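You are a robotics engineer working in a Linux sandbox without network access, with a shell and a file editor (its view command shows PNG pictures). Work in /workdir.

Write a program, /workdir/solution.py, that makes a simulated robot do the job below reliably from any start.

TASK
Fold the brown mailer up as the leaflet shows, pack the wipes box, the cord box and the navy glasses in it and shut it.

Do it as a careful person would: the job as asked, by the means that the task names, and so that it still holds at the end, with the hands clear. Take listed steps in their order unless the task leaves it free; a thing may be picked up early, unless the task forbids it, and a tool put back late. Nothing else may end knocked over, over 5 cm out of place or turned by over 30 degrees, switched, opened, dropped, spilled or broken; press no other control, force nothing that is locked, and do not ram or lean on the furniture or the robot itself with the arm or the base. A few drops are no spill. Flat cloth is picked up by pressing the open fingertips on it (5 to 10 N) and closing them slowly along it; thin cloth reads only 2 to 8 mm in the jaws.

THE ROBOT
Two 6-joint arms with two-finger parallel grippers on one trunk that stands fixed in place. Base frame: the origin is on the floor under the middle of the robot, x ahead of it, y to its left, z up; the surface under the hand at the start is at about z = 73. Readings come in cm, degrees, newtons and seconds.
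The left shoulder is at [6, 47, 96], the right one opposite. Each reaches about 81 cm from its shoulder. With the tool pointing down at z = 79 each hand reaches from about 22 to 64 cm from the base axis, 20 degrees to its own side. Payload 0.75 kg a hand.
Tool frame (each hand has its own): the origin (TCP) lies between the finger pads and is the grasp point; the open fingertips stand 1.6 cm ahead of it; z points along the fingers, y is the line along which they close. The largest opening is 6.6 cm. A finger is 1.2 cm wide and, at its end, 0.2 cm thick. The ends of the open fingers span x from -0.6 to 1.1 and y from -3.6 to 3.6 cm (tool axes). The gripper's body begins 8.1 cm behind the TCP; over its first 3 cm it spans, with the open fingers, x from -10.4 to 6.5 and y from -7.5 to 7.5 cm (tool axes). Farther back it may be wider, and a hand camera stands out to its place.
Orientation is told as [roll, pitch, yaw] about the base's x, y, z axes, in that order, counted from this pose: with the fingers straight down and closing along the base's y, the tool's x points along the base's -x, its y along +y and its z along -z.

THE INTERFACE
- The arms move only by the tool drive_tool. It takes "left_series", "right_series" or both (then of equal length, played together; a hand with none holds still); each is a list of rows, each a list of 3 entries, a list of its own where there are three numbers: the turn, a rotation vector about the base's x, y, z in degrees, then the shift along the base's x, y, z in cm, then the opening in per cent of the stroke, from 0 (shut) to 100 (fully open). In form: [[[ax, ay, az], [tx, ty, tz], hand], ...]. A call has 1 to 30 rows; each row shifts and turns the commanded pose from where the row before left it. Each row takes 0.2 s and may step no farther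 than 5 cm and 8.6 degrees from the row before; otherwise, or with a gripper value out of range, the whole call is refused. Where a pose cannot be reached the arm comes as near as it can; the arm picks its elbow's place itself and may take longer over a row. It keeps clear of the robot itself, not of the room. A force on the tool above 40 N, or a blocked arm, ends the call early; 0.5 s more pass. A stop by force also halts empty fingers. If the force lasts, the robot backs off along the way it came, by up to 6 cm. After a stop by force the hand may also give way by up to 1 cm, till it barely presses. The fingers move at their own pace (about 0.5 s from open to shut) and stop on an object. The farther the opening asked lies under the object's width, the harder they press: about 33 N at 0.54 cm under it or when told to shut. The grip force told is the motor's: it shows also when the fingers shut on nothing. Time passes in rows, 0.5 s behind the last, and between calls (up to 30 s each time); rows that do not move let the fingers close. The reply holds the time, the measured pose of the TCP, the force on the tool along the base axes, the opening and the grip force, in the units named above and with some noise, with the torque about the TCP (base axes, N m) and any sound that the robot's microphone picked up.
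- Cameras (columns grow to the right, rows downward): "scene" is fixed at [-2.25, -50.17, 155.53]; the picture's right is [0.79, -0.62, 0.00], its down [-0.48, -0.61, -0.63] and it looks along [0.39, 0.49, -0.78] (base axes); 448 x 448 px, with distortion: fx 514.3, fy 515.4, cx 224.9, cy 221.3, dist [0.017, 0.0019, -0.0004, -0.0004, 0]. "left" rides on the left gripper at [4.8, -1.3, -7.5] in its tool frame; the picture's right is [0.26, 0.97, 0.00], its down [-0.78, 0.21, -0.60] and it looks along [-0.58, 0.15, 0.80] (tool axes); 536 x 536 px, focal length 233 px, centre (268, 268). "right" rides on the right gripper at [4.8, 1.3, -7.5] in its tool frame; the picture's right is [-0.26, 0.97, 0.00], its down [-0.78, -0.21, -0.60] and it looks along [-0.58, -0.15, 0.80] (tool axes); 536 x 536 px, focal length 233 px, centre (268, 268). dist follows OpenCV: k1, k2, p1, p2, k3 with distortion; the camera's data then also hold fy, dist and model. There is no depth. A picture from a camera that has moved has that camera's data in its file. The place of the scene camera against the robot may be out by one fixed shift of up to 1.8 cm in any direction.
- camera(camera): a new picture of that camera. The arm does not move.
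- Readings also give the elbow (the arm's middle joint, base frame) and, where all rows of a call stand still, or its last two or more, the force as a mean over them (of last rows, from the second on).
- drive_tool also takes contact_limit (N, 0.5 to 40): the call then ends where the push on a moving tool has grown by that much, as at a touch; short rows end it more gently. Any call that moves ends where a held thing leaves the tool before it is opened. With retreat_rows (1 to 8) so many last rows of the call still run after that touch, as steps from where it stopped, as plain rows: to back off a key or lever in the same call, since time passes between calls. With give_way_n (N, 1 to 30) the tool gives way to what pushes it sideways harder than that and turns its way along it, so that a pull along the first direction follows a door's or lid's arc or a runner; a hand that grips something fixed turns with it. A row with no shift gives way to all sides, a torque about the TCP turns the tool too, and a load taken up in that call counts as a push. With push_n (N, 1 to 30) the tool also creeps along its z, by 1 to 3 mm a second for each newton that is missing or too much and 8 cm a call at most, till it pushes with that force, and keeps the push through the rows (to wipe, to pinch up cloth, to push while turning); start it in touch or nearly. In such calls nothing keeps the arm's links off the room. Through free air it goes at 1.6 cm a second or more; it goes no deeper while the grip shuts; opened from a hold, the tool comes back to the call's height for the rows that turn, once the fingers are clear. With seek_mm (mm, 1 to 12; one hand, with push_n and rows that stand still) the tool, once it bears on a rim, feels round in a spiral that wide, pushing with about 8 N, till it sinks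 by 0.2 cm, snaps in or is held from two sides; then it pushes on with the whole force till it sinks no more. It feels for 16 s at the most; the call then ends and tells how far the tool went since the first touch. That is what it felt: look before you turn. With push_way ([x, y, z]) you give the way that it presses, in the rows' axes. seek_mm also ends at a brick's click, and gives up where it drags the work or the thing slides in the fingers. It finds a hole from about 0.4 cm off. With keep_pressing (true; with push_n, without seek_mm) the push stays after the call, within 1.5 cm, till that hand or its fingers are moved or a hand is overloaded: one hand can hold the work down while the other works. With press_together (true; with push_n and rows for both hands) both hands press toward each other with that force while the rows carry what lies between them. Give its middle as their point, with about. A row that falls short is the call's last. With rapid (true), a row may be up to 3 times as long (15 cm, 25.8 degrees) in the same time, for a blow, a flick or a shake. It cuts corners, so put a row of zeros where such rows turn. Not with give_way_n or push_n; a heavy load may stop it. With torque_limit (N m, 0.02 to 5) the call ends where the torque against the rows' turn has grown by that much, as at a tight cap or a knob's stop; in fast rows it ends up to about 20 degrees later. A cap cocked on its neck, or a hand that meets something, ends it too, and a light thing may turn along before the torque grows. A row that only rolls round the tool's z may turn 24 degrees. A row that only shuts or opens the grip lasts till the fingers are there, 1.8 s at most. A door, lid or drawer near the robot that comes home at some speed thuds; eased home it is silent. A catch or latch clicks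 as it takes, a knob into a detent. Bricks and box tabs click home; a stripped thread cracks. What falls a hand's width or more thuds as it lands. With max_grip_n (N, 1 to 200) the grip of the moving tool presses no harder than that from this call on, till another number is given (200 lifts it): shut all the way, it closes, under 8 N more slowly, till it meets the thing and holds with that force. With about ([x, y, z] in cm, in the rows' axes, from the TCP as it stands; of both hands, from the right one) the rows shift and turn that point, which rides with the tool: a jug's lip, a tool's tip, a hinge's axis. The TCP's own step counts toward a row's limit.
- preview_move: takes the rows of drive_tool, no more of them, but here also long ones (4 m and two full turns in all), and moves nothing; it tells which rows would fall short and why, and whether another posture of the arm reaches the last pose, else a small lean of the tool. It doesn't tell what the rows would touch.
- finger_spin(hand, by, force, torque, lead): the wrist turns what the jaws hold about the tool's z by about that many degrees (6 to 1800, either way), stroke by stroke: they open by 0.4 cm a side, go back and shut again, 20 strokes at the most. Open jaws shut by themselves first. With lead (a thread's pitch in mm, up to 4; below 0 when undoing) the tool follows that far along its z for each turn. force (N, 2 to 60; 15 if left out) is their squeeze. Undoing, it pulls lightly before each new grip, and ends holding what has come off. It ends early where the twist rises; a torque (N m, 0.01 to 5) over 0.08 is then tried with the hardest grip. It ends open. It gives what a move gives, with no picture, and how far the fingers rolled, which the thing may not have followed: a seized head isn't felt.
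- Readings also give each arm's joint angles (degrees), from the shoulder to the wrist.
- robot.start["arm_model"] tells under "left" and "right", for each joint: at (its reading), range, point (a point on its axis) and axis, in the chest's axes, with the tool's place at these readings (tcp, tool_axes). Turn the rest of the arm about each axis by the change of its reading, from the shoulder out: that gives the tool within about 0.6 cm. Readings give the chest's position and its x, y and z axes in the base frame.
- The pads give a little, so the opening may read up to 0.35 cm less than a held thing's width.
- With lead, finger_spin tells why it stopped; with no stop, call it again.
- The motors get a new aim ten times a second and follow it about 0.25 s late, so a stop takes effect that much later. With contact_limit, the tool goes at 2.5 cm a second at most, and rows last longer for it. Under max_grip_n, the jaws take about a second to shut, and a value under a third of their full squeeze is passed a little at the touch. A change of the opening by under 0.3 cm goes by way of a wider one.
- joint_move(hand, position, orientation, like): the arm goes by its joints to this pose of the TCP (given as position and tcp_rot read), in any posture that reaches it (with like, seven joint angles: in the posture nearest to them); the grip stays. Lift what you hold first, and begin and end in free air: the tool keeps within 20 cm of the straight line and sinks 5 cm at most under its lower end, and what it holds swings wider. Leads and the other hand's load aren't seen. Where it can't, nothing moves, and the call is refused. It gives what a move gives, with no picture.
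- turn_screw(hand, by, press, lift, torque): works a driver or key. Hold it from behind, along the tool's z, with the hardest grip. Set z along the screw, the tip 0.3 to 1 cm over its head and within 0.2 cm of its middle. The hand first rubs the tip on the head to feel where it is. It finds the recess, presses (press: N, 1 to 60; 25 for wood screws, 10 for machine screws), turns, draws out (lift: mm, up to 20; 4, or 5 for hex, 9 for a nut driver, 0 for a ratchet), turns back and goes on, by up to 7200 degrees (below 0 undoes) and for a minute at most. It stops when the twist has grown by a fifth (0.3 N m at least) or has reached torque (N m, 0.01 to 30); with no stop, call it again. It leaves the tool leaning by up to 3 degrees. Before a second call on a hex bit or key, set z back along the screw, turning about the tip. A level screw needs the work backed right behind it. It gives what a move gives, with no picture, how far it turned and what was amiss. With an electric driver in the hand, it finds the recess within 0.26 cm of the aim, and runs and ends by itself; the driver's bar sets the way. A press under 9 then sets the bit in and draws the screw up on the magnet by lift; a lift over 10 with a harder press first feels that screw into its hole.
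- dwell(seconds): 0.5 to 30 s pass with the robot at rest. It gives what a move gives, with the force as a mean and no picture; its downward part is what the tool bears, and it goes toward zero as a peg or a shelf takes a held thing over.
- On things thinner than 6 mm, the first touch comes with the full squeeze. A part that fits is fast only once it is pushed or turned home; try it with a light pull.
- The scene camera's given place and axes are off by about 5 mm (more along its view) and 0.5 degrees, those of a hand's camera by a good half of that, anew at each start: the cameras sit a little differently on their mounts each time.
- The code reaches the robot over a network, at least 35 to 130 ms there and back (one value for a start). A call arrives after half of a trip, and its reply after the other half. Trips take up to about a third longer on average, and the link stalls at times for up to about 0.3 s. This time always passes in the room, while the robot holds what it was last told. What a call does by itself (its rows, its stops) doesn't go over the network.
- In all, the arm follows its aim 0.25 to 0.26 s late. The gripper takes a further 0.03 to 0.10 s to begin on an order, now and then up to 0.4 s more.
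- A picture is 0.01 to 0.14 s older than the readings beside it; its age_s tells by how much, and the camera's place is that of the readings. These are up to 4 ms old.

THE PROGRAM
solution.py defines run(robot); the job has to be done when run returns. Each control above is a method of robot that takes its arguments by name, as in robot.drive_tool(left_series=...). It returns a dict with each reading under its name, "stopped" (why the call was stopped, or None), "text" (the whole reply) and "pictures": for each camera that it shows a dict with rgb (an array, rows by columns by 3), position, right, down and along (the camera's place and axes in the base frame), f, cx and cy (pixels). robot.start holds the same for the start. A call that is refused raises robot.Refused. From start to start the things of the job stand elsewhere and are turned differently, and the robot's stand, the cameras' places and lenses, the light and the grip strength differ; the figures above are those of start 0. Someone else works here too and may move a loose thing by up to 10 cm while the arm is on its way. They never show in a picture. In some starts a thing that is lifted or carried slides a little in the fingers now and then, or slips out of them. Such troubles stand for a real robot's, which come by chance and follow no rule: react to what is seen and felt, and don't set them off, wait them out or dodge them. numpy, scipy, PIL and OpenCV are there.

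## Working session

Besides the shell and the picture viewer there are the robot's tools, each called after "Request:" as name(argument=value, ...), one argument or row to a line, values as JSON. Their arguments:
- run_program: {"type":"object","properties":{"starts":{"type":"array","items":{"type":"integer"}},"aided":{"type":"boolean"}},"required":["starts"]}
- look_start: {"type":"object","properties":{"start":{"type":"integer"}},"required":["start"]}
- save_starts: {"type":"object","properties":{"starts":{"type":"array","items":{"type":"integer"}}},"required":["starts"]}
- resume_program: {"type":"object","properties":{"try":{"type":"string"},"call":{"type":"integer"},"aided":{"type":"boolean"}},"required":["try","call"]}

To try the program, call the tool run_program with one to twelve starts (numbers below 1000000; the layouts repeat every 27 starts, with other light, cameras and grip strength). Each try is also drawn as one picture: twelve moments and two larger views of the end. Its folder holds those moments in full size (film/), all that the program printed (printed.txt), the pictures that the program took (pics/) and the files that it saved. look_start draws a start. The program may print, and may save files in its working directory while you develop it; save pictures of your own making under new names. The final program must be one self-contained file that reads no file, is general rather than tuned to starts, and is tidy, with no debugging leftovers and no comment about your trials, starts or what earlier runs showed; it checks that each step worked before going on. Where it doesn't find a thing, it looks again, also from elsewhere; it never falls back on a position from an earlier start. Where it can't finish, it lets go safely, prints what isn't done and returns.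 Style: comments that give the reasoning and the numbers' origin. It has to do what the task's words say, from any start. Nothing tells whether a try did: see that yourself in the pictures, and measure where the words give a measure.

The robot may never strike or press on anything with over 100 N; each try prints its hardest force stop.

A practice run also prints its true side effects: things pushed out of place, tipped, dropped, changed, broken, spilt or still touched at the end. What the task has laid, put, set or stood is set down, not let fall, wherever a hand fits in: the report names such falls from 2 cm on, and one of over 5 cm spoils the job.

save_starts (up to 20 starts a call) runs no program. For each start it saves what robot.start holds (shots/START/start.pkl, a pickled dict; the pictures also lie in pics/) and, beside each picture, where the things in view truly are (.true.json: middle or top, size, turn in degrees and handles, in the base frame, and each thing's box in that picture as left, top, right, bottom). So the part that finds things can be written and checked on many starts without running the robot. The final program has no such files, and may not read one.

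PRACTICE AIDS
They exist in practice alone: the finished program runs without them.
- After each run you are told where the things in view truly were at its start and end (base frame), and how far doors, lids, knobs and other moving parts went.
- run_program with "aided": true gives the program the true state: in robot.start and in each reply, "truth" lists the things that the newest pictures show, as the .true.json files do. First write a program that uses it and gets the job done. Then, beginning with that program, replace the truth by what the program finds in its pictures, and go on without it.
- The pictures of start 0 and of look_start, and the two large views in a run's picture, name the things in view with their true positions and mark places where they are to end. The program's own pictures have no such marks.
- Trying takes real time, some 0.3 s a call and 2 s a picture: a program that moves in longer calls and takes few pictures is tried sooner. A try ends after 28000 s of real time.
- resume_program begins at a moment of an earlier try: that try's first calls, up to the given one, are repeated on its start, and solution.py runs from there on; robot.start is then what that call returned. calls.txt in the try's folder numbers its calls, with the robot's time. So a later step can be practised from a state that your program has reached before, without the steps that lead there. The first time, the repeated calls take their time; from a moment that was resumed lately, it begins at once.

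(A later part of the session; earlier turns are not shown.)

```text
truly, parts that move: brown mailer right inner wall turns from 90 (shut) to 0 (open) degrees: -0 at the start, -0 to 110 on the way, 85.5 at the end; brown mailer right wall top turns from 90 (shut) to 0 (open) degrees: -0 at the start, -1.1 to 98.4 on the way, 93.8 at the end; brown mailer left back ear turns from 90 (shut) to 0 (open) degrees: 0 at the start, -75.1 to 160.9 on the way, 89.5 at the end; navy glasses right temple turns from 88 (shut) to 0 (open) degrees: 87.6 at the start, 87.5 to 87.7 on the way, 87.6 at the end; navy glasses left temple turns from 85 (shut) to 0 (open) degrees: 85 at the start, 84.7 to 85 on the way, 85 at the end; brown mailer right outer wall turns from 90 (shut) to 0 (open) degrees: -0 at the start, -0.1 to 90.4 on the way, 89.6 at the end; brown mailer left outer wall turns from 90 (shut) to 0 (open) degrees: -0 at the start, -0.1 to 90.3 on the way, 89.6 at the end; brown mailer right back ear turns from 90 (shut) to 0 (open) degrees: 0 at the start, -75.1 to 162.3 on the way, 89.5 at the end
The mailer is folded, packed and shut.

start 165: the program ran to its end; ended at 1417 s after 676 calls; force stops 3, the hardest at 44 N; side effects: none; picture: runs/096_start165/film.png
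truly, at the start (base frame, cm): brown mailer middle [27.5, -12.6, 73.1], turned -57.0 degrees; wipes box middle [51.7, -40.2, 73.8], turned -166.0 degrees; brown mailer inside top [27.8, -12.4, 73.3], turned -57.0 degrees; cord box middle [39.5, 16.8, 73.8], turned 77.0 degrees; navy glasses middle [34.6, -40.8, 74.3], turned -25.0 degrees; brown mailer left back ear middle [28.0, 1.7, 73.1], turned to 0.0 degrees (shut 90.0, open 0.0); brown mailer left outer wall middle [20.4, -1.7, 73.1], turned to -0.0 degrees (shut 90.0, open 0.0); brown mailer back wall middle [34.5, -8.1, 73.1], turned to -0.0 degrees (shut 90.0, open 0.0); brown mailer left lid wing middle [35.3, 5.5, 73.1], turned to 0.0 degrees (shut 90.0, open 0.0); brown mailer left wall top middle [18.5, 1.2, 73.1], turned to -0.0 degrees (shut 90.0, open 0.0); brown mailer lid middle [41.3, -3.7, 73.1], turned to -0.0 degrees (shut 90.0, open 0.0); brown mailer left inner wall middle [16.7, 4.1, 73.1], turned to -0.0 degrees (shut 90.0, open 0.0); brown mailer left front ear middle [14.3, -7.2, 73.1], turned to -0.0 degrees (shut 90.0, open 0.0); brown mailer front wall middle [20.5, -17.1, 73.1], turned to 0.0 degrees (shut 90.0, open 0.0); navy glasses right temple middle [34.5, -39.8, 73.8], turned to 87.6 degrees (shut 88.0, open 0.0); brown mailer tuck flap middle [47.8, 0.5, 73.1], turned to -0.0 degrees (shut 90.0, open 0.0)
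truly, at the end (base frame, cm): brown mailer right wall top middle [39.9, -16.9, 79.5], turned to 90.1 degrees (shut 90.0, open 0.0); brown mailer left wall top middle [41.0, 2.1, 79.4], turned to 93.7 degrees (shut 90.0, open 0.0); brown mailer right outer wall middle [39.8, -17.2, 76.3], turned to 89.6 degrees (shut 90.0, open 0.0); brown mailer right lid wing middle [40.1, -15.7, 76.9], turned to 98.7 degrees (shut 90.0, open 0.0); brown mailer right inner wall middle [39.9, -16.5, 76.4], turned to 89.3 degrees (shut 90.0, open 0.0); brown mailer right front ear middle [36.7, -16.7, 76.4], turned to 89.4 degrees (shut 90.0, open 0.0); brown mailer left outer wall middle [41.0, 2.4, 76.3], turned to 89.6 degrees (shut 90.0, open 0.0); brown mailer left lid wing middle [41.0, 1.1, 76.9], turned to 95.2 degrees (shut 90.0, open 0.0); brown mailer left front ear middle [37.8, 2.3, 76.4], turned to 89.4 degrees (shut 90.0, open 0.0); brown mailer left inner wall middle [40.9, 1.7, 76.3], turned to 85.6 degrees (shut 90.0, open 0.0); brown mailer lid middle [40.4, -7.4, 79.2], turned to 91.4 degrees (shut 90.0, open 0.0); brown mailer back wall middle [45.5, -7.7, 76.3], turned to 91.2 degrees (shut 90.0, open 0.0); brown mailer tuck flap middle [35.5, -7.1, 76.2], turned to 88.0 degrees (shut 90.0, open 0.0); brown mailer front wall middle [35.0, -7.1, 76.3], turned to 84.4 degrees (shut 90.0, open 0.0); leaflet middle [71.3, -14.2, 86.3], turned -91.0 degrees; blue tray middle [44.5, -60.0, 74.7], turned -90.0 degrees
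truly, parts that move: brown mailer left back ear turns from 90 (shut) to 0 (open) degrees: 0 at the start, -76.4 to 163.9 on the way, 89.5 at the end; brown mailer left outer wall turns from 90 (shut) to 0 (open) degrees: -0 at the start, -0.4 to 90.8 on the way, 89.6 at the end; brown mailer back wall turns from 90 (shut) to 0 (open) degrees: -0 at the start, -0 to 162.1 on the way, 91.2 at the end; brown mailer left lid wing turns from 90 (shut) to 0 (open) degrees: 0 at the start, -0.4 to 172 on the way, 95.2 at the end; brown mailer left wall top turns from 90 (shut) to 0 (open) degrees: -0 at the start, -1.1 to 99.4 on the way, 93.7 at the end; brown mailer lid turns from 90 (shut) to 0 (open) degrees: -0 at the start, -47.4 to 91.5 on the way, 91.4 at the end; brown mailer left inner wall turns from 90 (shut) to 0 (open) degrees: -0 at the start, -0 to 109.1 on the way, 85.6 at the end; brown mailer left front ear turns from 90 (shut) to 0 (open) degrees: -0 at the start, -78.6 to 172 on the way, 89.4 at the end
The mailer is folded, packed and shut.

start 166: the program ran to its end; ended at 1259 s after 584 calls; force stops 0; side effects: none; picture: runs/096_start166/film.png
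truly, at the start (base frame, cm): brown mailer middle [37.3, -12.8, 73.1], turned -51.0 degrees; wipes box middle [60.6, -25.8, 73.8], turned 96.0 degrees; brown mailer inside top [37.6, -12.6, 73.3], turned -51.0 degrees; cord box middle [60.7, 23.6, 73.8], turned -169.0 degrees; navy glasses middle [37.2, -36.1, 74.3], turned 5.0 degrees; navy glasses right temple middle [36.6, -35.2, 73.8], turned to 87.6 degrees (shut 88.0, open 0.0); navy glasses left temple middle [37.6, -35.1, 73.2], turned to 85.0 degrees (shut 85.0, open 0.0); brown mailer left back ear middle [36.4, 1.5, 73.1], turned to 0.0 degrees (shut 90.0, open 0.0); brown mailer right front ear middle [38.3, -27.1, 73.1], turned to -0.0 degrees (shut 90.0, open 0.0); brown mailer left lid wing middle [43.3, 6.0, 73.1], turned to 0.0 degrees (shut 90.0, open 0.0); brown mailer left wall top middle [27.0, 0.1, 73.1], turned to -0.0 degrees (shut 90.0, open 0.0); brown mailer left inner wall middle [24.9, 2.7, 73.1], turned to -0.0 degrees (shut 90.0, open 0.0); brown mailer left outer wall middle [29.2, -2.6, 73.1], turned to -0.0 degrees (shut 90.0, open 0.0); brown mailer right inner wall middle [49.7, -28.3, 73.1], turned to -0.0 degrees (shut 90.0, open 0.0); brown mailer right wall top middle [47.6, -25.7, 73.1], turned to -0.0 degrees (shut 90.0, open 0.0); brown mailer right outer wall middle [45.4, -23.0, 73.1], turned to -0.0 degrees (shut 90.0, open 0.0)
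truly, at the end (base frame, cm): brown mailer left wall top middle [40.2, 12.7, 79.4], turned to 94.2 degrees (shut 90.0, open 0.0); brown mailer right wall top middle [41.6, -6.2, 79.4], turned to 91.0 degrees (shut 90.0, open 0.0); brown mailer left outer wall middle [40.2, 13.1, 76.3], turned to 89.6 degrees (shut 90.0, open 0.0); brown mailer left lid wing middle [40.4, 11.7, 76.9], turned to 95.7 degrees (shut 90.0, open 0.0); brown mailer left inner wall middle [40.2, 12.4, 76.3], turned to 85.2 degrees (shut 90.0, open 0.0); brown mailer right outer wall middle [41.6, -6.6, 76.3], turned to 89.6 degrees (shut 90.0, open 0.0); brown mailer left front ear middle [37.0, 12.5, 76.3], turned to 89.5 degrees (shut 90.0, open 0.0); brown mailer right front ear middle [38.4, -6.5, 76.3], turned to 89.4 degrees (shut 90.0, open 0.0); brown mailer right lid wing middle [41.6, -5.0, 76.9], turned to 99.3 degrees (shut 90.0, open 0.0); brown mailer right inner wall middle [41.5, -5.9, 76.4], turned to 88.3 degrees (shut 90.0, open 0.0); brown mailer lid middle [40.9, 3.3, 79.2], turned to 91.4 degrees (shut 90.0, open 0.0); brown mailer back wall middle [45.9, 3.6, 76.3], turned to 91.2 degrees (shut 90.0, open 0.0); brown mailer tuck flap middle [36.0, 2.9, 76.2], turned to 88.0 degrees (shut 90.0, open 0.0); brown mailer front wall middle [35.5, 2.9, 76.3], turned to 84.8 degrees (shut 90.0, open 0.0); leaflet middle [79.9, -4.8, 86.3], turned -93.0 degrees; sun stick middle [31.3, -51.5, 74.2], turned -94.0 degrees
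truly, parts that move: navy glasses right temple turns from 88 (shut) to 0 (open) degrees: 87.6 at the start, 87.4 to 87.7 on the way, 87.6 at the end; navy glasses left temple turns from 85 (shut) to 0 (open) degrees: 85 at the start, 84.6 to 85 on the way, 85 at the end; brown mailer left back ear turns from 90 (shut) to 0 (open) degrees: 0 at the start, -76.5 to 162.3 on the way, 89.5 at the end; brown mailer right front ear turns from 90 (shut) to 0 (open) degrees: -0 at the start, -75.4 to 172 on the way, 89.4 at the end; brown mailer left lid wing turns from 90 (shut) to 0 (open) degrees: 0 at the start, -0.2 to 172 on the way, 95.7 at the end; brown mailer left wall top turns from 90 (shut) to 0 (open) degrees: -0 at the start, -0.2 to 99.2 on the way, 94.2 at the end; brown mailer left inner wall turns from 90 (shut) to 0 (open) degrees: -0 at the start, -0.1 to 109.9 on the way, 85.2 at the end; brown mailer left outer wall turns from 90 (shut) to 0 (open) degrees: -0 at the start, -0.1 to 90.3 on the way, 89.6 at the end
The mailer is folded, packed and shut.

start 167: the program ran to its end; ended at 1192 s after 590 calls; force stops 0; side effects: none; picture: runs/096_start167/film.png
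truly, at the start (base frame, cm): brown mailer middle [33.8, 1.3, 73.1], turned -87.0 degrees; wipes box middle [56.7, -19.9, 73.8], turned 136.0 degrees; brown mailer inside top [34.2, 1.4, 73.3], turned -87.0 degrees; cord box middle [57.9, 21.3, 73.8], turned 0.0 degrees; navy glasses middle [33.9, -26.8, 74.3], turned -11.0 degrees; navy glasses right temple middle [33.5, -25.9, 73.8], turned to 87.6 degrees (shut 88.0, open 0.0); brown mailer right inner wall middle [34.9, -18.5, 73.1], turned to -0.0 degrees (shut 90.0, open 0.0); brown mailer left outer wall middle [33.1, 14.3, 73.1], turned to -0.0 degrees (shut 90.0, open 0.0); navy glasses left temple middle [34.5, -26.0, 73.2], turned to 85.0 degrees (shut 85.0, open 0.0); brown mailer right wall top middle [34.7, -15.1, 73.1], turned to -0.0 degrees (shut 90.0, open 0.0); brown mailer left wall top middle [32.9, 17.8, 73.1], turned to -0.0 degrees (shut 90.0, open 0.0); brown mailer left back ear middle [41.3, 13.5, 73.1], turned to 0.0 degrees (shut 90.0, open 0.0); brown mailer left front ear middle [25.0, 12.6, 73.1], turned to -0.0 degrees (shut 90.0, open 0.0); brown mailer right outer wall middle [34.5, -11.6, 73.1], turned to -0.0 degrees (shut 90.0, open 0.0); brown mailer left inner wall middle [32.7, 21.2, 73.1], turned to -0.0 degrees (shut 90.0, open 0.0); brown mailer back wall middle [42.1, 1.8, 73.1], turned to -0.0 degrees (shut 90.0, open 0.0)
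truly, at the end (base frame, cm): brown mailer left wall top middle [39.0, 10.8, 79.4], turned to 94.7 degrees (shut 90.0, open 0.0); brown mailer right wall top middle [39.8, -8.2, 79.4], turned to 93.8 degrees (shut 90.0, open 0.0); brown mailer left outer wall middle [39.0, 11.1, 76.3], turned to 89.6 degrees (shut 90.0, open 0.0); brown mailer right outer wall middle [39.8, -8.6, 76.3], turned to 89.6 degrees (shut 90.0, open 0.0); brown mailer left lid wing middle [39.2, 9.7, 76.9], turned to 95.6 degrees (shut 90.0, open 0.0); brown mailer right lid wing middle [39.9, -7.1, 76.9], turned to 98.2 degrees (shut 90.0, open 0.0); brown mailer right front ear middle [36.6, -8.4, 76.3], turned to 89.4 degrees (shut 90.0, open 0.0); brown mailer left inner wall middle [39.0, 10.4, 76.3], turned to 84.7 degrees (shut 90.0, open 0.0); brown mailer right inner wall middle [39.8, -7.9, 76.3], turned to 85.5 degrees (shut 90.0, open 0.0); brown mailer left front ear middle [35.9, 10.7, 76.3], turned to 89.5 degrees (shut 90.0, open 0.0); brown mailer lid middle [39.4, 1.3, 79.2], turned to 91.4 degrees (shut 90.0, open 0.0); brown mailer back wall middle [44.5, 1.5, 76.3], turned to 91.2 degrees (shut 90.0, open 0.0); brown mailer tuck flap middle [34.5, 1.1, 76.2], turned to 88.0 degrees (shut 90.0, open 0.0); brown mailer front wall middle [34.0, 1.1, 76.3], turned to 85.0 degrees (shut 90.0, open 0.0); sun stick middle [31.3, -41.5, 74.2], turned -94.0 degrees; orange sunglasses middle [39.6, -44.9, 73.9], turned -87.0 degrees
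truly, parts that move: navy glasses right temple turns from 88 (shut) to 0 (open) degrees: 87.6 at the start, 87.5 to 87.7 on the way, 87.6 at the end; brown mailer right inner wall turns from 90 (shut) to 0 (open) degrees: -0 at the start, -0.1 to 109.9 on the way, 85.5 at the end; brown mailer left outer wall turns from 90 (shut) to 0 (open) degrees: -0 at the start, -0.5 to 90.2 on the way, 89.6 at the end; navy glasses left temple turns from 85 (shut) to 0 (open) degrees: 85 at the start, 84.7 to 85 on the way, 85 at the end; brown mailer right wall top turns from 90 (shut) to 0 (open) degrees: -0 at the start, -0.3 to 98.5 on the way, 93.8 at the end; brown mailer left wall top turns from 90 (shut) to 0 (open) degrees: -0 at the start, -1.1 to 99.3 on the way, 94.7 at the end; brown mailer left back ear turns from 90 (shut) to 0 (open) degrees: 0 at the start, -75.8 to 159.4 on the way, 89.5 at the end; brown mailer left front ear turns from 90 (shut) to 0 (open) degrees: -0 at the start, -75.2 to 172 on the way, 89.5 at the end
The mailer is folded, packed and shut.

start 168: the program ran to its end; ended at 1243 s after 610 calls; force stops 0; side effects: none; picture: runs/096_start168/film.png
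truly, at the start (base frame, cm): brown mailer middle [33.1, 7.9, 73.1], turned -111.0 degrees; wipes box middle [52.9, -18.6, 73.8], turned 24.0 degrees; brown mailer inside top [33.5, 7.7, 73.3], turned -111.0 degrees; cord box middle [54.8, 22.9, 73.8], turned 107.0 degrees; navy glasses middle [29.0, -20.0, 74.3], turned 15.0 degrees; brown mailer right lid wing middle [44.4, -8.3, 73.1], turned to 0.0 degrees (shut 90.0, open 0.0); brown mailer right back ear middle [36.5, -6.1, 73.1], turned to 0.0 degrees (shut 90.0, open 0.0); navy glasses right temple middle [28.3, -19.2, 73.8], turned to 87.6 degrees (shut 88.0, open 0.0); navy glasses left temple middle [29.2, -19.0, 73.2], turned to 85.0 degrees (shut 85.0, open 0.0); brown mailer right wall top middle [27.1, -7.5, 73.1], turned to -0.0 degrees (shut 90.0, open 0.0); brown mailer right inner wall middle [25.9, -10.7, 73.1], turned to -0.0 degrees (shut 90.0, open 0.0); brown mailer right outer wall middle [28.4, -4.3, 73.1], turned to -0.0 degrees (shut 90.0, open 0.0); brown mailer lid middle [48.4, 1.9, 73.1], turned to -0.0 degrees (shut 90.0, open 0.0); brown mailer back wall middle [40.8, 4.9, 73.1], turned to -0.0 degrees (shut 90.0, open 0.0); brown mailer tuck flap middle [55.7, -0.9, 73.1], turned to -0.0 degrees (shut 90.0, open 0.0); brown mailer right front ear middle [21.2, -0.2, 73.1], turned to -0.0 degrees (shut 90.0, open 0.0)
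truly, at the end (base frame, cm): brown mailer left wall top middle [39.4, 8.9, 79.4], turned to 93.4 degrees (shut 90.0, open 0.0); brown mailer right wall top middle [38.6, -10.1, 79.4], turned to 92.4 degrees (shut 90.0, open 0.0); brown mailer left outer wall middle [39.4, 9.3, 76.3], turned to 89.6 degrees (shut 90.0, open 0.0); brown mailer left lid wing middle [39.5, 7.9, 76.9], turned to 96.6 degrees (shut 90.0, open 0.0); brown mailer right outer wall middle [38.6, -10.4, 76.3], turned to 89.6 degrees (shut 90.0, open 0.0); brown mailer right lid wing middle [38.8, -8.9, 76.9], turned to 98.5 degrees (shut 90.0, open 0.0); brown mailer left inner wall middle [39.3, 8.6, 76.3], turned to 86.0 degrees (shut 90.0, open 0.0); brown mailer left front ear middle [36.2, 9.1, 76.4], turned to 89.4 degrees (shut 90.0, open 0.0); brown mailer right inner wall middle [38.6, -9.7, 76.4], turned to 87.0 degrees (shut 90.0, open 0.0); brown mailer right front ear middle [35.4, -9.9, 76.4], turned to 89.4 degrees (shut 90.0, open 0.0); brown mailer lid middle [39.0, -0.6, 79.2], turned to 91.4 degrees (shut 90.0, open 0.0); brown mailer back wall middle [44.0, -0.8, 76.3], turned to 91.2 degrees (shut 90.0, open 0.0); brown mailer tuck flap middle [34.1, -0.4, 76.2], turned to 88.0 degrees (shut 90.0, open 0.0); brown mailer front wall middle [33.5, -0.3, 76.3], turned to 84.6 degrees (shut 90.0, open 0.0); orange sunglasses middle [34.6, -39.9, 73.9], turned -87.0 degrees; sun stick middle [26.3, -36.5, 74.2], turned -94.0 degrees
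truly, parts that move: brown mailer right lid wing turns from 90 (shut) to 0 (open) degrees: 0 at the start, 0 to 172 on the way, 98.5 at the end; brown mailer right back ear turns from 90 (shut) to 0 (open) degrees: 0 at the start, -75.5 to 160.2 on the way, 89.5 at the end; navy glasses right temple turns from 88 (shut) to 0 (open) degrees: 87.6 at the start, 87.4 to 87.7 on the way, 87.6 at the end; navy glasses left temple turns from 85 (shut) to 0 (open) degrees: 85 at the start, 84.6 to 85 on the way, 85 at the end; brown mailer right wall top turns from 90 (shut) to 0 (open) degrees: -0 at the start, -0 to 98.8 on the way, 92.4 at the end; brown mailer right inner wall turns from 90 (shut) to 0 (open) degrees: -0 at the start, -0.1 to 110.6 on the way, 87 at the end; brown mailer right outer wall turns from 90 (shut) to 0 (open) degrees: -0 at the start, -0.1 to 90.4 on the way, 89.6 at the end; brown mailer lid turns from 90 (shut) to 0 (open) degrees: -0 at the start, -46.3 to 91.5 on the way, 91.4 at the end
The mailer is folded, packed and shut.

start 169: the program ran to its end; ended at 1214 s after 580 calls; force stops 0; side effects: none; picture: runs/096_start169/film.png
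truly, at the start (base frame, cm): brown mailer middle [36.9, 0.6, 73.1], turned -86.0 degrees; wipes box middle [55.8, -18.5, 73.8], turned 157.0 degrees; brown mailer inside top [37.3, 0.6, 73.3], turned -86.0 degrees; cord box middle [47.9, 25.5, 73.8], turned 55.0 degrees; navy glasses middle [28.9, -30.7, 74.3], turned 6.0 degrees; brown mailer right inner wall middle [38.1, -19.3, 73.1], turned to -0.0 degrees (shut 90.0, open 0.0); brown mailer right wall top middle [37.9, -15.9, 73.1], turned to -0.0 degrees (shut 90.0, open 0.0); brown mailer right outer wall middle [37.7, -12.4, 73.1], turned to -0.0 degrees (shut 90.0, open 0.0); navy glasses right temple middle [28.2, -29.9, 73.8], turned to 87.6 degrees (shut 88.0, open 0.0); brown mailer right front ear middle [29.4, -11.7, 73.1], turned to -0.0 degrees (shut 90.0, open 0.0); navy glasses left temple middle [29.2, -29.8, 73.2], turned to 85.0 degrees (shut 85.0, open 0.0); brown mailer right back ear middle [45.7, -10.6, 73.1], turned to 0.0 degrees (shut 90.0, open 0.0); brown mailer right lid wing middle [53.9, -9.4, 73.1], turned to 0.0 degrees (shut 90.0, open 0.0); brown mailer left front ear middle [28.0, 11.8, 73.1], turned to -0.0 degrees (shut 90.0, open 0.0); brown mailer front wall middle [28.6, 0.1, 73.1], turned to 0.0 degrees (shut 90.0, open 0.0); brown mailer left outer wall middle [36.0, 13.6, 73.1], turned to -0.0 degrees (shut 90.0, open 0.0)
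truly, at the end (base frame, cm): brown mailer left wall top middle [41.1, 10.5, 79.4], turned to 94.8 degrees (shut 90.0, open 0.0); brown mailer right wall top middle [40.9, -8.6, 79.4], turned to 94.1 degrees (shut 90.0, open 0.0); brown mailer left outer wall middle [41.1, 10.8, 76.3], turned to 89.6 degrees (shut 90.0, open 0.0); brown mailer right outer wall middle [40.9, -8.9, 76.3], turned to 89.6 degrees (shut 90.0, open 0.0); brown mailer left lid wing middle [41.2, 9.3, 76.9], turned to 97.9 degrees (shut 90.0, open 0.0); brown mailer right lid wing middle [41.0, -7.4, 76.9], turned to 98.2 degrees (shut 90.0, open 0.0); brown mailer left inner wall middle [41.1, 10.1, 76.3], turned to 84.5 degrees (shut 90.0, open 0.0); brown mailer left front ear middle [38.0, 10.5, 76.3], turned to 89.5 degrees (shut 90.0, open 0.0); brown mailer right inner wall middle [40.9, -8.2, 76.3], turned to 85.3 degrees (shut 90.0, open 0.0); brown mailer right front ear middle [37.7, -8.5, 76.3], turned to 89.4 degrees (shut 90.0, open 0.0); brown mailer lid middle [41.0, 1.0, 79.2], turned to 91.4 degrees (shut 90.0, open 0.0); brown mailer tuck flap middle [36.1, 1.0, 76.2], turned to 88.0 degrees (shut 90.0, open 0.0); brown mailer front wall middle [35.6, 1.0, 76.3], turned to 85.0 degrees (shut 90.0, open 0.0); brown mailer back wall middle [46.1, 0.9, 76.3], turned to 91.2 degrees (shut 90.0, open 0.0); leaflet middle [74.7, 8.4, 86.3], turned -88.0 degrees; sun stick middle [26.3, -46.5, 74.2], turned -94.0 degrees
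truly, parts that move: brown mailer right inner wall turns from 90 (shut) to 0 (open) degrees: -0 at the start, -0 to 109.7 on the way, 85.3 at the end; brown mailer right wall top turns from 90 (shut) to 0 (open) degrees: -0 at the start, -1.1 to 98.5 on the way, 94.1 at the end; brown mailer right outer wall turns from 90 (shut) to 0 (open) degrees: -0 at the start, -0.1 to 90 on the way, 89.6 at the end; navy glasses right temple turns from 88 (shut) to 0 (open) degrees: 87.6 at the start, 87.4 to 87.7 on the way, 87.6 at the end; brown mailer right front ear turns from 90 (shut) to 0 (open) degrees: -0 at the start, -74.9 to 172 on the way, 89.4 at the end; navy glasses left temple turns from 85 (shut) to 0 (open) degrees: 85 at the start, 84.7 to 85 on the way, 85 at the end; brown mailer right back ear turns from 90 (shut) to 0 (open) degrees: 0 at the start, -75.7 to 160.2 on the way, 89.5 at the end; brown mailer right lid wing turns from 90 (shut) to 0 (open) degrees: 0 at the start, 0 to 172 on the way, 98.2 at the end
The mailer is folded, packed and shut.

start 170: the program ran to its end; ended at 1213 s after 563 calls; force stops 0; side effects: none; picture: runs/096_start170/film.png
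truly, at the start (base frame, cm): brown mailer middle [30.4, -3.4, 73.1], turned -73.0 degrees; wipes box middle [55.4, -19.9, 73.8], turned 40.0 degrees; brown mailer inside top [30.7, -3.3, 73.3], turned -73.0 degrees; cord box middle [46.8, 27.8, 73.8], turned 165.0 degrees; navy glasses middle [40.0, -29.7, 74.3], turned 19.0 degrees; navy glasses right temple middle [39.2, -29.0, 73.8], turned to 87.6 degrees (shut 88.0, open 0.0); navy glasses left temple middle [40.1, -28.7, 73.2], turned to 85.0 degrees (shut 85.0, open 0.0); brown mailer right inner wall middle [36.2, -22.4, 73.1], turned to -0.0 degrees (shut 90.0, open 0.0); brown mailer right wall top middle [35.2, -19.2, 73.1], turned to -0.0 degrees (shut 90.0, open 0.0); brown mailer right outer wall middle [34.2, -15.8, 73.1], turned to -0.0 degrees (shut 90.0, open 0.0); brown mailer right back ear middle [41.6, -12.3, 73.1], turned to 0.0 degrees (shut 90.0, open 0.0); brown mailer right front ear middle [26.0, -17.0, 73.1], turned to -0.0 degrees (shut 90.0, open 0.0); brown mailer right lid wing middle [49.3, -9.1, 73.1], turned to 0.0 degrees (shut 90.0, open 0.0); brown mailer left outer wall middle [26.6, 9.0, 73.1], turned to -0.0 degrees (shut 90.0, open 0.0); brown mailer left wall top middle [25.5, 12.4, 73.1], turned to -0.0 degrees (shut 90.0, open 0.0); brown mailer left inner wall middle [24.6, 15.6, 73.1], turned to -0.0 degrees (shut 90.0, open 0.0)
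truly, at the end (base frame, cm): brown mailer left wall top middle [40.0, 12.2, 79.4], turned to 94.8 degrees (shut 90.0, open 0.0); brown mailer right wall top middle [39.8, -6.8, 79.4], turned to 90.8 degrees (shut 90.0, open 0.0); brown mailer left outer wall middle [40.0, 12.6, 76.3], turned to 89.6 degrees (shut 90.0, open 0.0); brown mailer left lid wing middle [40.1, 11.1, 76.9], turned to 97.5 degrees (shut 90.0, open 0.0); brown mailer left inner wall middle [39.9, 11.9, 76.3], turned to 84.6 degrees (shut 90.0, open 0.0); brown mailer right outer wall middle [39.8, -7.1, 76.3], turned to 89.6 degrees (shut 90.0, open 0.0); brown mailer left front ear middle [36.8, 12.3, 76.3], turned to 89.5 degrees (shut 90.0, open 0.0); brown mailer right lid wing middle [40.0, -5.7, 76.9], turned to 97.8 degrees (shut 90.0, open 0.0); brown mailer right inner wall middle [39.9, -6.4, 76.4], turned to 88.5 degrees (shut 90.0, open 0.0); brown mailer right front ear middle [36.7, -6.8, 76.3], turned to 89.4 degrees (shut 90.0, open 0.0); brown mailer lid middle [39.9, 2.7, 79.2], turned to 91.4 degrees (shut 90.0, open 0.0); brown mailer back wall middle [45.0, 2.7, 76.3], turned to 91.2 degrees (shut 90.0, open 0.0); brown mailer tuck flap middle [35.0, 2.7, 76.2], turned to 88.0 degrees (shut 90.0, open 0.0); brown mailer front wall middle [34.5, 2.8, 76.3], turned to 85.0 degrees (shut 90.0, open 0.0); sun stick middle [26.3, -46.5, 74.2], turned -94.0 degrees; leaflet middle [74.1, 0.7, 86.3], turned -96.0 degrees
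truly, parts that move: navy glasses right temple turns from 88 (shut) to 0 (open) degrees: 87.6 at the start, 87.4 to 87.7 on the way, 87.6 at the end; navy glasses left temple turns from 85 (shut) to 0 (open) degrees: 85 at the start, 84.6 to 85 on the way, 85 at the end; brown mailer right inner wall turns from 90 (shut) to 0 (open) degrees: -0 at the start, -0 to 110.8 on the way, 88.5 at the end; brown mailer right wall top turns from 90 (shut) to 0 (open) degrees: -0 at the start, -1 to 98.7 on the way, 90.8 at the end; brown mailer right outer wall turns from 90 (shut) to 0 (open) degrees: -0 at the start, -0.4 to 90.4 on the way, 89.6 at the end; brown mailer right back ear turns from 90 (shut) to 0 (open) degrees: 0 at the start, -76.2 to 162.7 on the way, 89.5 at the end; brown mailer right front ear turns from 90 (shut) to 0 (open) degrees: -0 at the start, -75.8 to 172 on the way, 89.4 at the end; brown mailer right lid wing turns from 90 (shut) to 0 (open) degrees: 0 at the start, 0 to 172 on the way, 97.8 at the end
The mailer is folded, packed and shut.

start 171: the program ran to its end; ended at 1214 s after 587 calls; force stops 0; side effects: none; picture: runs/096_start171/film.png
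truly, at the start (base frame, cm): brown mailer middle [33.6, 11.9, 73.1], turned -87.0 degrees; wipes box middle [62.7, -22.3, 73.8], turned 90.0 degrees; brown mailer inside top [34.0, 11.9, 73.3], turned -87.0 degrees; cord box middle [46.2, 36.0, 73.8], turned -56.0 degrees; navy glasses middle [46.8, -15.2, 74.3], turned 19.0 degrees; brown mailer right front ear middle [26.1, -0.3, 73.1], turned to -0.0 degrees (shut 90.0, open 0.0); brown mailer right wall top middle [34.5, -4.6, 73.1], turned to -0.0 degrees (shut 90.0, open 0.0); brown mailer right outer wall middle [34.3, -1.1, 73.1], turned to -0.0 degrees (shut 90.0, open 0.0); brown mailer right inner wall middle [34.7, -8.0, 73.1], turned to -0.0 degrees (shut 90.0, open 0.0); brown mailer left outer wall middle [32.9, 24.9, 73.1], turned to -0.0 degrees (shut 90.0, open 0.0); brown mailer left back ear middle [41.1, 24.1, 73.1], turned to 0.0 degrees (shut 90.0, open 0.0); brown mailer left wall top middle [32.7, 28.3, 73.1], turned to -0.0 degrees (shut 90.0, open 0.0); brown mailer back wall middle [41.9, 12.3, 73.1], turned to -0.0 degrees (shut 90.0, open 0.0); brown mailer right back ear middle [42.4, 0.6, 73.1], turned to 0.0 degrees (shut 90.0, open 0.0); brown mailer left inner wall middle [32.5, 31.7, 73.1], turned to -0.0 degrees (shut 90.0, open 0.0); brown mailer front wall middle [25.4, 11.4, 73.1], turned to -0.0 degrees (shut 90.0, open 0.0)
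truly, at the end (base frame, cm): brown mailer right wall top middle [40.2, -5.0, 79.4], turned to 93.0 degrees (shut 90.0, open 0.0); brown mailer left wall top middle [38.8, 14.0, 79.4], turned to 91.4 degrees (shut 90.0, open 0.0); brown mailer right outer wall middle [40.2, -5.4, 76.3], turned to 89.6 degrees (shut 90.0, open 0.0); brown mailer right front ear middle [37.0, -5.3, 76.4], turned to 89.4 degrees (shut 90.0, open 0.0); brown mailer right lid wing middle [40.2, -3.9, 76.9], turned to 98.4 degrees (shut 90.0, open 0.0); brown mailer right inner wall middle [40.1, -4.7, 76.3], turned to 86.4 degrees (shut 90.0, open 0.0); brown mailer left outer wall middle [38.8, 14.3, 76.3], turned to 89.6 degrees (shut 90.0, open 0.0); brown mailer left lid wing middle [39.0, 12.9, 76.9], turned to 96.0 degrees (shut 90.0, open 0.0); brown mailer left inner wall middle [38.8, 13.6, 76.4], turned to 87.9 degrees (shut 90.0, open 0.0); brown mailer left front ear middle [35.6, 13.7, 76.4], turned to 89.6 degrees (shut 90.0, open 0.0); brown mailer lid middle [39.5, 4.5, 79.2], turned to 91.4 degrees (shut 90.0, open 0.0); brown mailer tuck flap middle [34.6, 4.1, 76.2], turned to 88.0 degrees (shut 90.0, open 0.0); brown mailer front wall middle [34.0, 4.1, 76.3], turned to 84.2 degrees (shut 90.0, open 0.0); brown mailer back wall middle [44.6, 4.8, 76.3], turned to 91.2 degrees (shut 90.0, open 0.0); sun stick middle [31.3, -36.5, 74.2], turned -94.0 degrees; orange sunglasses middle [39.6, -39.9, 73.9], turned -87.0 degrees
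truly, parts that move: brown mailer right front ear turns from 90 (shut) to 0 (open) degrees: -0 at the start, -76.5 to 172 on the way, 89.4 at the end; brown mailer right wall top turns from 90 (shut) to 0 (open) degrees: -0 at the start, -1 to 98.9 on the way, 93 at the end; brown mailer right outer wall turns from 90 (shut) to 0 (open) degrees: -0 at the start, -0.2 to 90.4 on the way, 89.6 at the end; brown mailer right inner wall turns from 90 (shut) to 0 (open) degrees: -0 at the start, -0 to 110.3 on the way, 86.4 at the end; brown mailer left outer wall turns from 90 (shut) to 0 (open) degrees: -0 at the start, -0.1 to 90.4 on the way, 89.6 at the end; brown mailer left back ear turns from 90 (shut) to 0 (open) degrees: 0 at the start, -75.8 to 161.1 on the way, 89.5 at the end; brown mailer left wall top turns from 90 (shut) to 0 (open) degrees: -0 at the start, -0.2 to 98.7 on the way, 91.4 at the end; brown mailer back wall turns from 90 (shut) to 0 (open) degrees: -0 at the start, -0 to 162 on the way, 91.2 at the end
The mailer is folded, packed and shut.

start 172: the program ran to its end; ended at 1216 s after 605 calls; force stops 0; side effects: none; picture: runs/096_start172/film.png
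truly, at the start (base frame, cm): brown mailer middle [36.7, 7.7, 73.1], turned -77.0 degrees; wipes box middle [51.0, -13.2, 73.8], turned -22.0 degrees; brown mailer inside top [37.1, 7.8, 73.3], turned -77.0 degrees; cord box middle [57.3, 25.1, 73.8], turned -134.0 degrees; navy glasses middle [36.4, -24.9, 74.3], turned -1.0 degrees; brown mailer left back ear middle [42.0, 21.0, 73.1], turned to 0.0 degrees (shut 90.0, open 0.0); brown mailer left outer wall middle [33.8, 20.4, 73.1], turned to -0.0 degrees (shut 90.0, open 0.0); brown mailer back wall middle [44.8, 9.6, 73.1], turned to -0.0 degrees (shut 90.0, open 0.0); navy glasses right temple middle [35.9, -24.0, 73.8], turned to 87.6 degrees (shut 88.0, open 0.0); navy glasses left temple middle [36.9, -24.1, 73.2], turned to 85.0 degrees (shut 85.0, open 0.0); brown mailer left wall top middle [33.0, 23.8, 73.1], turned to -0.0 degrees (shut 90.0, open 0.0); brown mailer right inner wall middle [41.2, -11.7, 73.1], turned to -0.0 degrees (shut 90.0, open 0.0); brown mailer left front ear middle [26.1, 17.3, 73.1], turned to -0.0 degrees (shut 90.0, open 0.0); brown mailer front wall middle [28.6, 5.8, 73.1], turned to 0.0 degrees (shut 90.0, open 0.0); brown mailer left lid wing middle [50.2, 22.1, 73.1], turned to 0.0 degrees (shut 90.0, open 0.0); brown mailer left inner wall middle [32.2, 27.1, 73.1], turned to -0.0 degrees (shut 90.0, open 0.0)
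truly, at the end (base frame, cm): brown mailer right wall top middle [40.9, -3.9, 79.4], turned to 93.8 degrees (shut 90.0, open 0.0); brown mailer left wall top middle [39.8, 15.1, 79.4], turned to 93.7 degrees (shut 90.0, open 0.0); brown mailer right outer wall middle [40.9, -4.2, 76.3], turned to 89.6 degrees (shut 90.0, open 0.0); brown mailer right lid wing middle [41.0, -2.7, 76.9], turned to 98.5 degrees (shut 90.0, open 0.0); brown mailer left outer wall middle [39.7, 15.4, 76.3], turned to 89.6 degrees (shut 90.0, open 0.0); brown mailer left lid wing middle [40.0, 14.1, 76.9], turned to 94.5 degrees (shut 90.0, open 0.0); brown mailer right front ear middle [37.7, -4.1, 76.4], turned to 89.4 degrees (shut 90.0, open 0.0); brown mailer right inner wall middle [40.9, -3.5, 76.3], turned to 85.6 degrees (shut 90.0, open 0.0); brown mailer left inner wall middle [39.8, 14.7, 76.3], turned to 85.6 degrees (shut 90.0, open 0.0); brown mailer left front ear middle [36.6, 14.9, 76.4], turned to 89.4 degrees (shut 90.0, open 0.0); brown mailer lid middle [40.4, 5.6, 79.2], turned to 91.4 degrees (shut 90.0, open 0.0); brown mailer tuck flap middle [35.4, 5.3, 76.2], turned to 88.0 degrees (shut 90.0, open 0.0); brown mailer front wall middle [34.9, 5.3, 76.3], turned to 84.7 degrees (shut 90.0, open 0.0); brown mailer back wall middle [45.4, 5.9, 76.3], turned to 91.2 degrees (shut 90.0, open 0.0); leaflet middle [74.9, -1.3, 86.3], turned -97.0 degrees; sun stick middle [26.3, -46.5, 74.2], turned -94.0 degrees
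truly, parts that move: brown mailer left back ear turns from 90 (shut) to 0 (open) degrees: 0 at the start, -75.1 to 155.5 on the way, 89.5 at the end; brown mailer left outer wall turns from 90 (shut) to 0 (open) degrees: -0 at the start, -0.1 to 90.4 on the way, 89.6 at the end; brown mailer back wall turns from 90 (shut) to 0 (open) degrees: -0 at the start, -0 to 161.8 on the way, 91.2 at the end; navy glasses right temple turns from 88 (shut) to 0 (open) degrees: 87.6 at the start, 87.5 to 87.7 on the way, 87.6 at the end; navy glasses left temple turns from 85 (shut) to 0 (open) degrees: 85 at the start, 84.7 to 85 on the way, 85 at the end; brown mailer left wall top turns from 90 (shut) to 0 (open) degrees: -0 at the start, -0.7 to 98.3 on the way, 93.7 at the end; brown mailer right inner wall turns from 90 (shut) to 0 (open) degrees: -0 at the start, -0 to 110.1 on the way, 85.6 at the end; brown mailer left front ear turns from 90 (shut) to 0 (open) degrees: -0 at the start, -77.3 to 172 on the way, 89.4 at the end
The mailer is folded, packed and shut.

start 173: the program ran to its end; ended at 1226 s after 583 calls; force stops 0; side effects: none; picture: runs/096_start173/film.png
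truly, at the start (base frame, cm): brown mailer middle [33.2, -4.8, 73.1], turned -96.0 degrees; wipes box middle [50.6, -30.5, 73.8], turned 26.0 degrees; brown mailer inside top [33.6, -4.8, 73.3], turned -96.0 degrees; cord box middle [65.1, 10.6, 73.8], turned 89.0 degrees; navy glasses middle [34.5, -35.0, 74.3], turned 31.0 degrees; brown mailer left outer wall middle [34.6, 8.2, 73.1], turned to -0.0 degrees (shut 90.0, open 0.0); brown mailer left wall top middle [34.9, 11.6, 73.1], turned to -0.0 degrees (shut 90.0, open 0.0); brown mailer left inner wall middle [35.3, 15.0, 73.1], turned to -0.0 degrees (shut 90.0, open 0.0); brown mailer left front ear middle [26.3, 7.8, 73.1], turned to -0.0 degrees (shut 90.0, open 0.0); brown mailer left back ear middle [42.6, 6.1, 73.1], turned to 0.0 degrees (shut 90.0, open 0.0); navy glasses right temple middle [33.6, -34.5, 73.8], turned to 87.6 degrees (shut 88.0, open 0.0); navy glasses left temple middle [34.4, -34.0, 73.2], turned to 85.0 degrees (shut 85.0, open 0.0); brown mailer front wall middle [25.0, -3.9, 73.1], turned to -0.0 degrees (shut 90.0, open 0.0); brown mailer back wall middle [41.5, -5.6, 73.1], turned to -0.0 degrees (shut 90.0, open 0.0); brown mailer left lid wing middle [50.7, 4.5, 73.1], turned to 0.0 degrees (shut 90.0, open 0.0); orange sunglasses middle [39.6, -54.9, 73.9], turned -87.0 degrees
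truly, at the end (base frame, cm): brown mailer right wall top middle [40.6, -6.8, 79.4], turned to 93.4 degrees (shut 90.0, open 0.0); brown mailer left wall top middle [40.3, 12.3, 79.4], turned to 92.5 degrees (shut 90.0, open 0.0); brown mailer right outer wall middle [40.6, -7.1, 76.3], turned to 89.6 degrees (shut 90.0, open 0.0); brown mailer right lid wing middle [40.7, -5.6, 76.9], turned to 98.3 degrees (shut 90.0, open 0.0); brown mailer right inner wall middle [40.6, -6.4, 76.3], turned to 85.9 degrees (shut 90.0, open 0.0); brown mailer left outer wall middle [40.3, 12.6, 76.3], turned to 89.6 degrees (shut 90.0, open 0.0); brown mailer right front ear middle [37.4, -6.8, 76.4], turned to 89.4 degrees (shut 90.0, open 0.0); brown mailer left lid wing middle [40.5, 11.2, 76.9], turned to 97.2 degrees (shut 90.0, open 0.0); brown mailer left inner wall middle [40.3, 11.9, 76.4], turned to 86.9 degrees (shut 90.0, open 0.0); brown mailer left front ear middle [37.1, 12.2, 76.4], turned to 89.6 degrees (shut 90.0, open 0.0); brown mailer lid middle [40.5, 2.8, 79.2], turned to 91.4 degrees (shut 90.0, open 0.0); brown mailer back wall middle [45.5, 2.8, 76.3], turned to 91.2 degrees (shut 90.0, open 0.0); brown mailer tuck flap middle [35.5, 2.7, 76.2], turned to 88.0 degrees (shut 90.0, open 0.0); brown mailer front wall middle [35.0, 2.7, 76.3], turned to 84.3 degrees (shut 90.0, open 0.0); sun stick middle [31.3, -51.5, 74.2], turned -94.0 degrees; leaflet middle [80.7, 0.4, 86.3], turned -87.0 degrees
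truly, parts that move: brown mailer left outer wall turns from 90 (shut) to 0 (open) degrees: -0 at the start, -0.1 to 90.1 on the way, 89.6 at the end; brown mailer left wall top turns from 90 (shut) to 0 (open) degrees: -0 at the start, -0.3 to 98.8 on the way, 92.5 at the end; brown mailer left inner wall turns from 90 (shut) to 0 (open) degrees: -0 at the start, -0.2 to 110.1 on the way, 86.9 at the end; brown mailer left front ear turns from 90 (shut) to 0 (open) degrees: -0 at the start, -75.8 to 172 on the way, 89.6 at the end; brown mailer left back ear turns from 90 (shut) to 0 (open) degrees: 0 at the start, -71.8 to 160.9 on the way, 89.5 at the end; navy glasses right temple turns from 88 (shut) to 0 (open) degrees: 87.6 at the start, 87.5 to 87.7 on the way, 87.6 at the end; navy glasses left temple turns from 85 (shut) to 0 (open) degrees: 85 at the start, 84.7 to 85 on the way, 85 at the end; brown mailer front wall turns from 90 (shut) to 0 (open) degrees: -0 at the start, -0 to 160.5 on the way, 84.3 at the end
The mailer is folded, packed and shut.
```

```bash
cd /workdir; python3 dev/inside.py 096; cat dev/inside.py; cmp solution.py out/solution_096.py; grep -v "camera$\|drive_tool$" runs/096_start182/calls.txt runs/096_start165/calls.txt | head
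```

```text
import glob,sys,cv2,numpy as np,json
out=[]
for d in sorted(glob.glob(f'/workdir/runs/{sys.argv[1]}_*')):
    best=None
    for f in sorted(glob.glob(d+'/pics/*.png'))[-26:]:
        im=cv2.imread(f); b,g,r=np.log(im.astype(float)+4).transpose(2,0,1)
        G=(g-r>0.3)&(g-b>0.05); R=(r-g>0.55)&(abs(g-b)<0.3)
        s=min(G.sum(),R.sum())
        if best is None or s>best[0]: best=s,f,im,np.argwhere(G|R).mean(0) if s else (268,268)
    s,f,im,c=best; y,x=np.clip(np.int32(c),160,376)
    t=im[y-160:y+160,x-160:x+160].copy(); cv2.putText(t,d[-3:]+' '+f.split('/')[-1][:5],(4,16),0,0.55,(0,255,255),2); out.append(t)
while len(out)%4: out.append(0*out[0])
cv2.imwrite('/workdir/out/inside_%s.png'%sys.argv[1],np.vstack([np.hstack(out[i:i+4]) for i in range(0,len(out),4)]))
```

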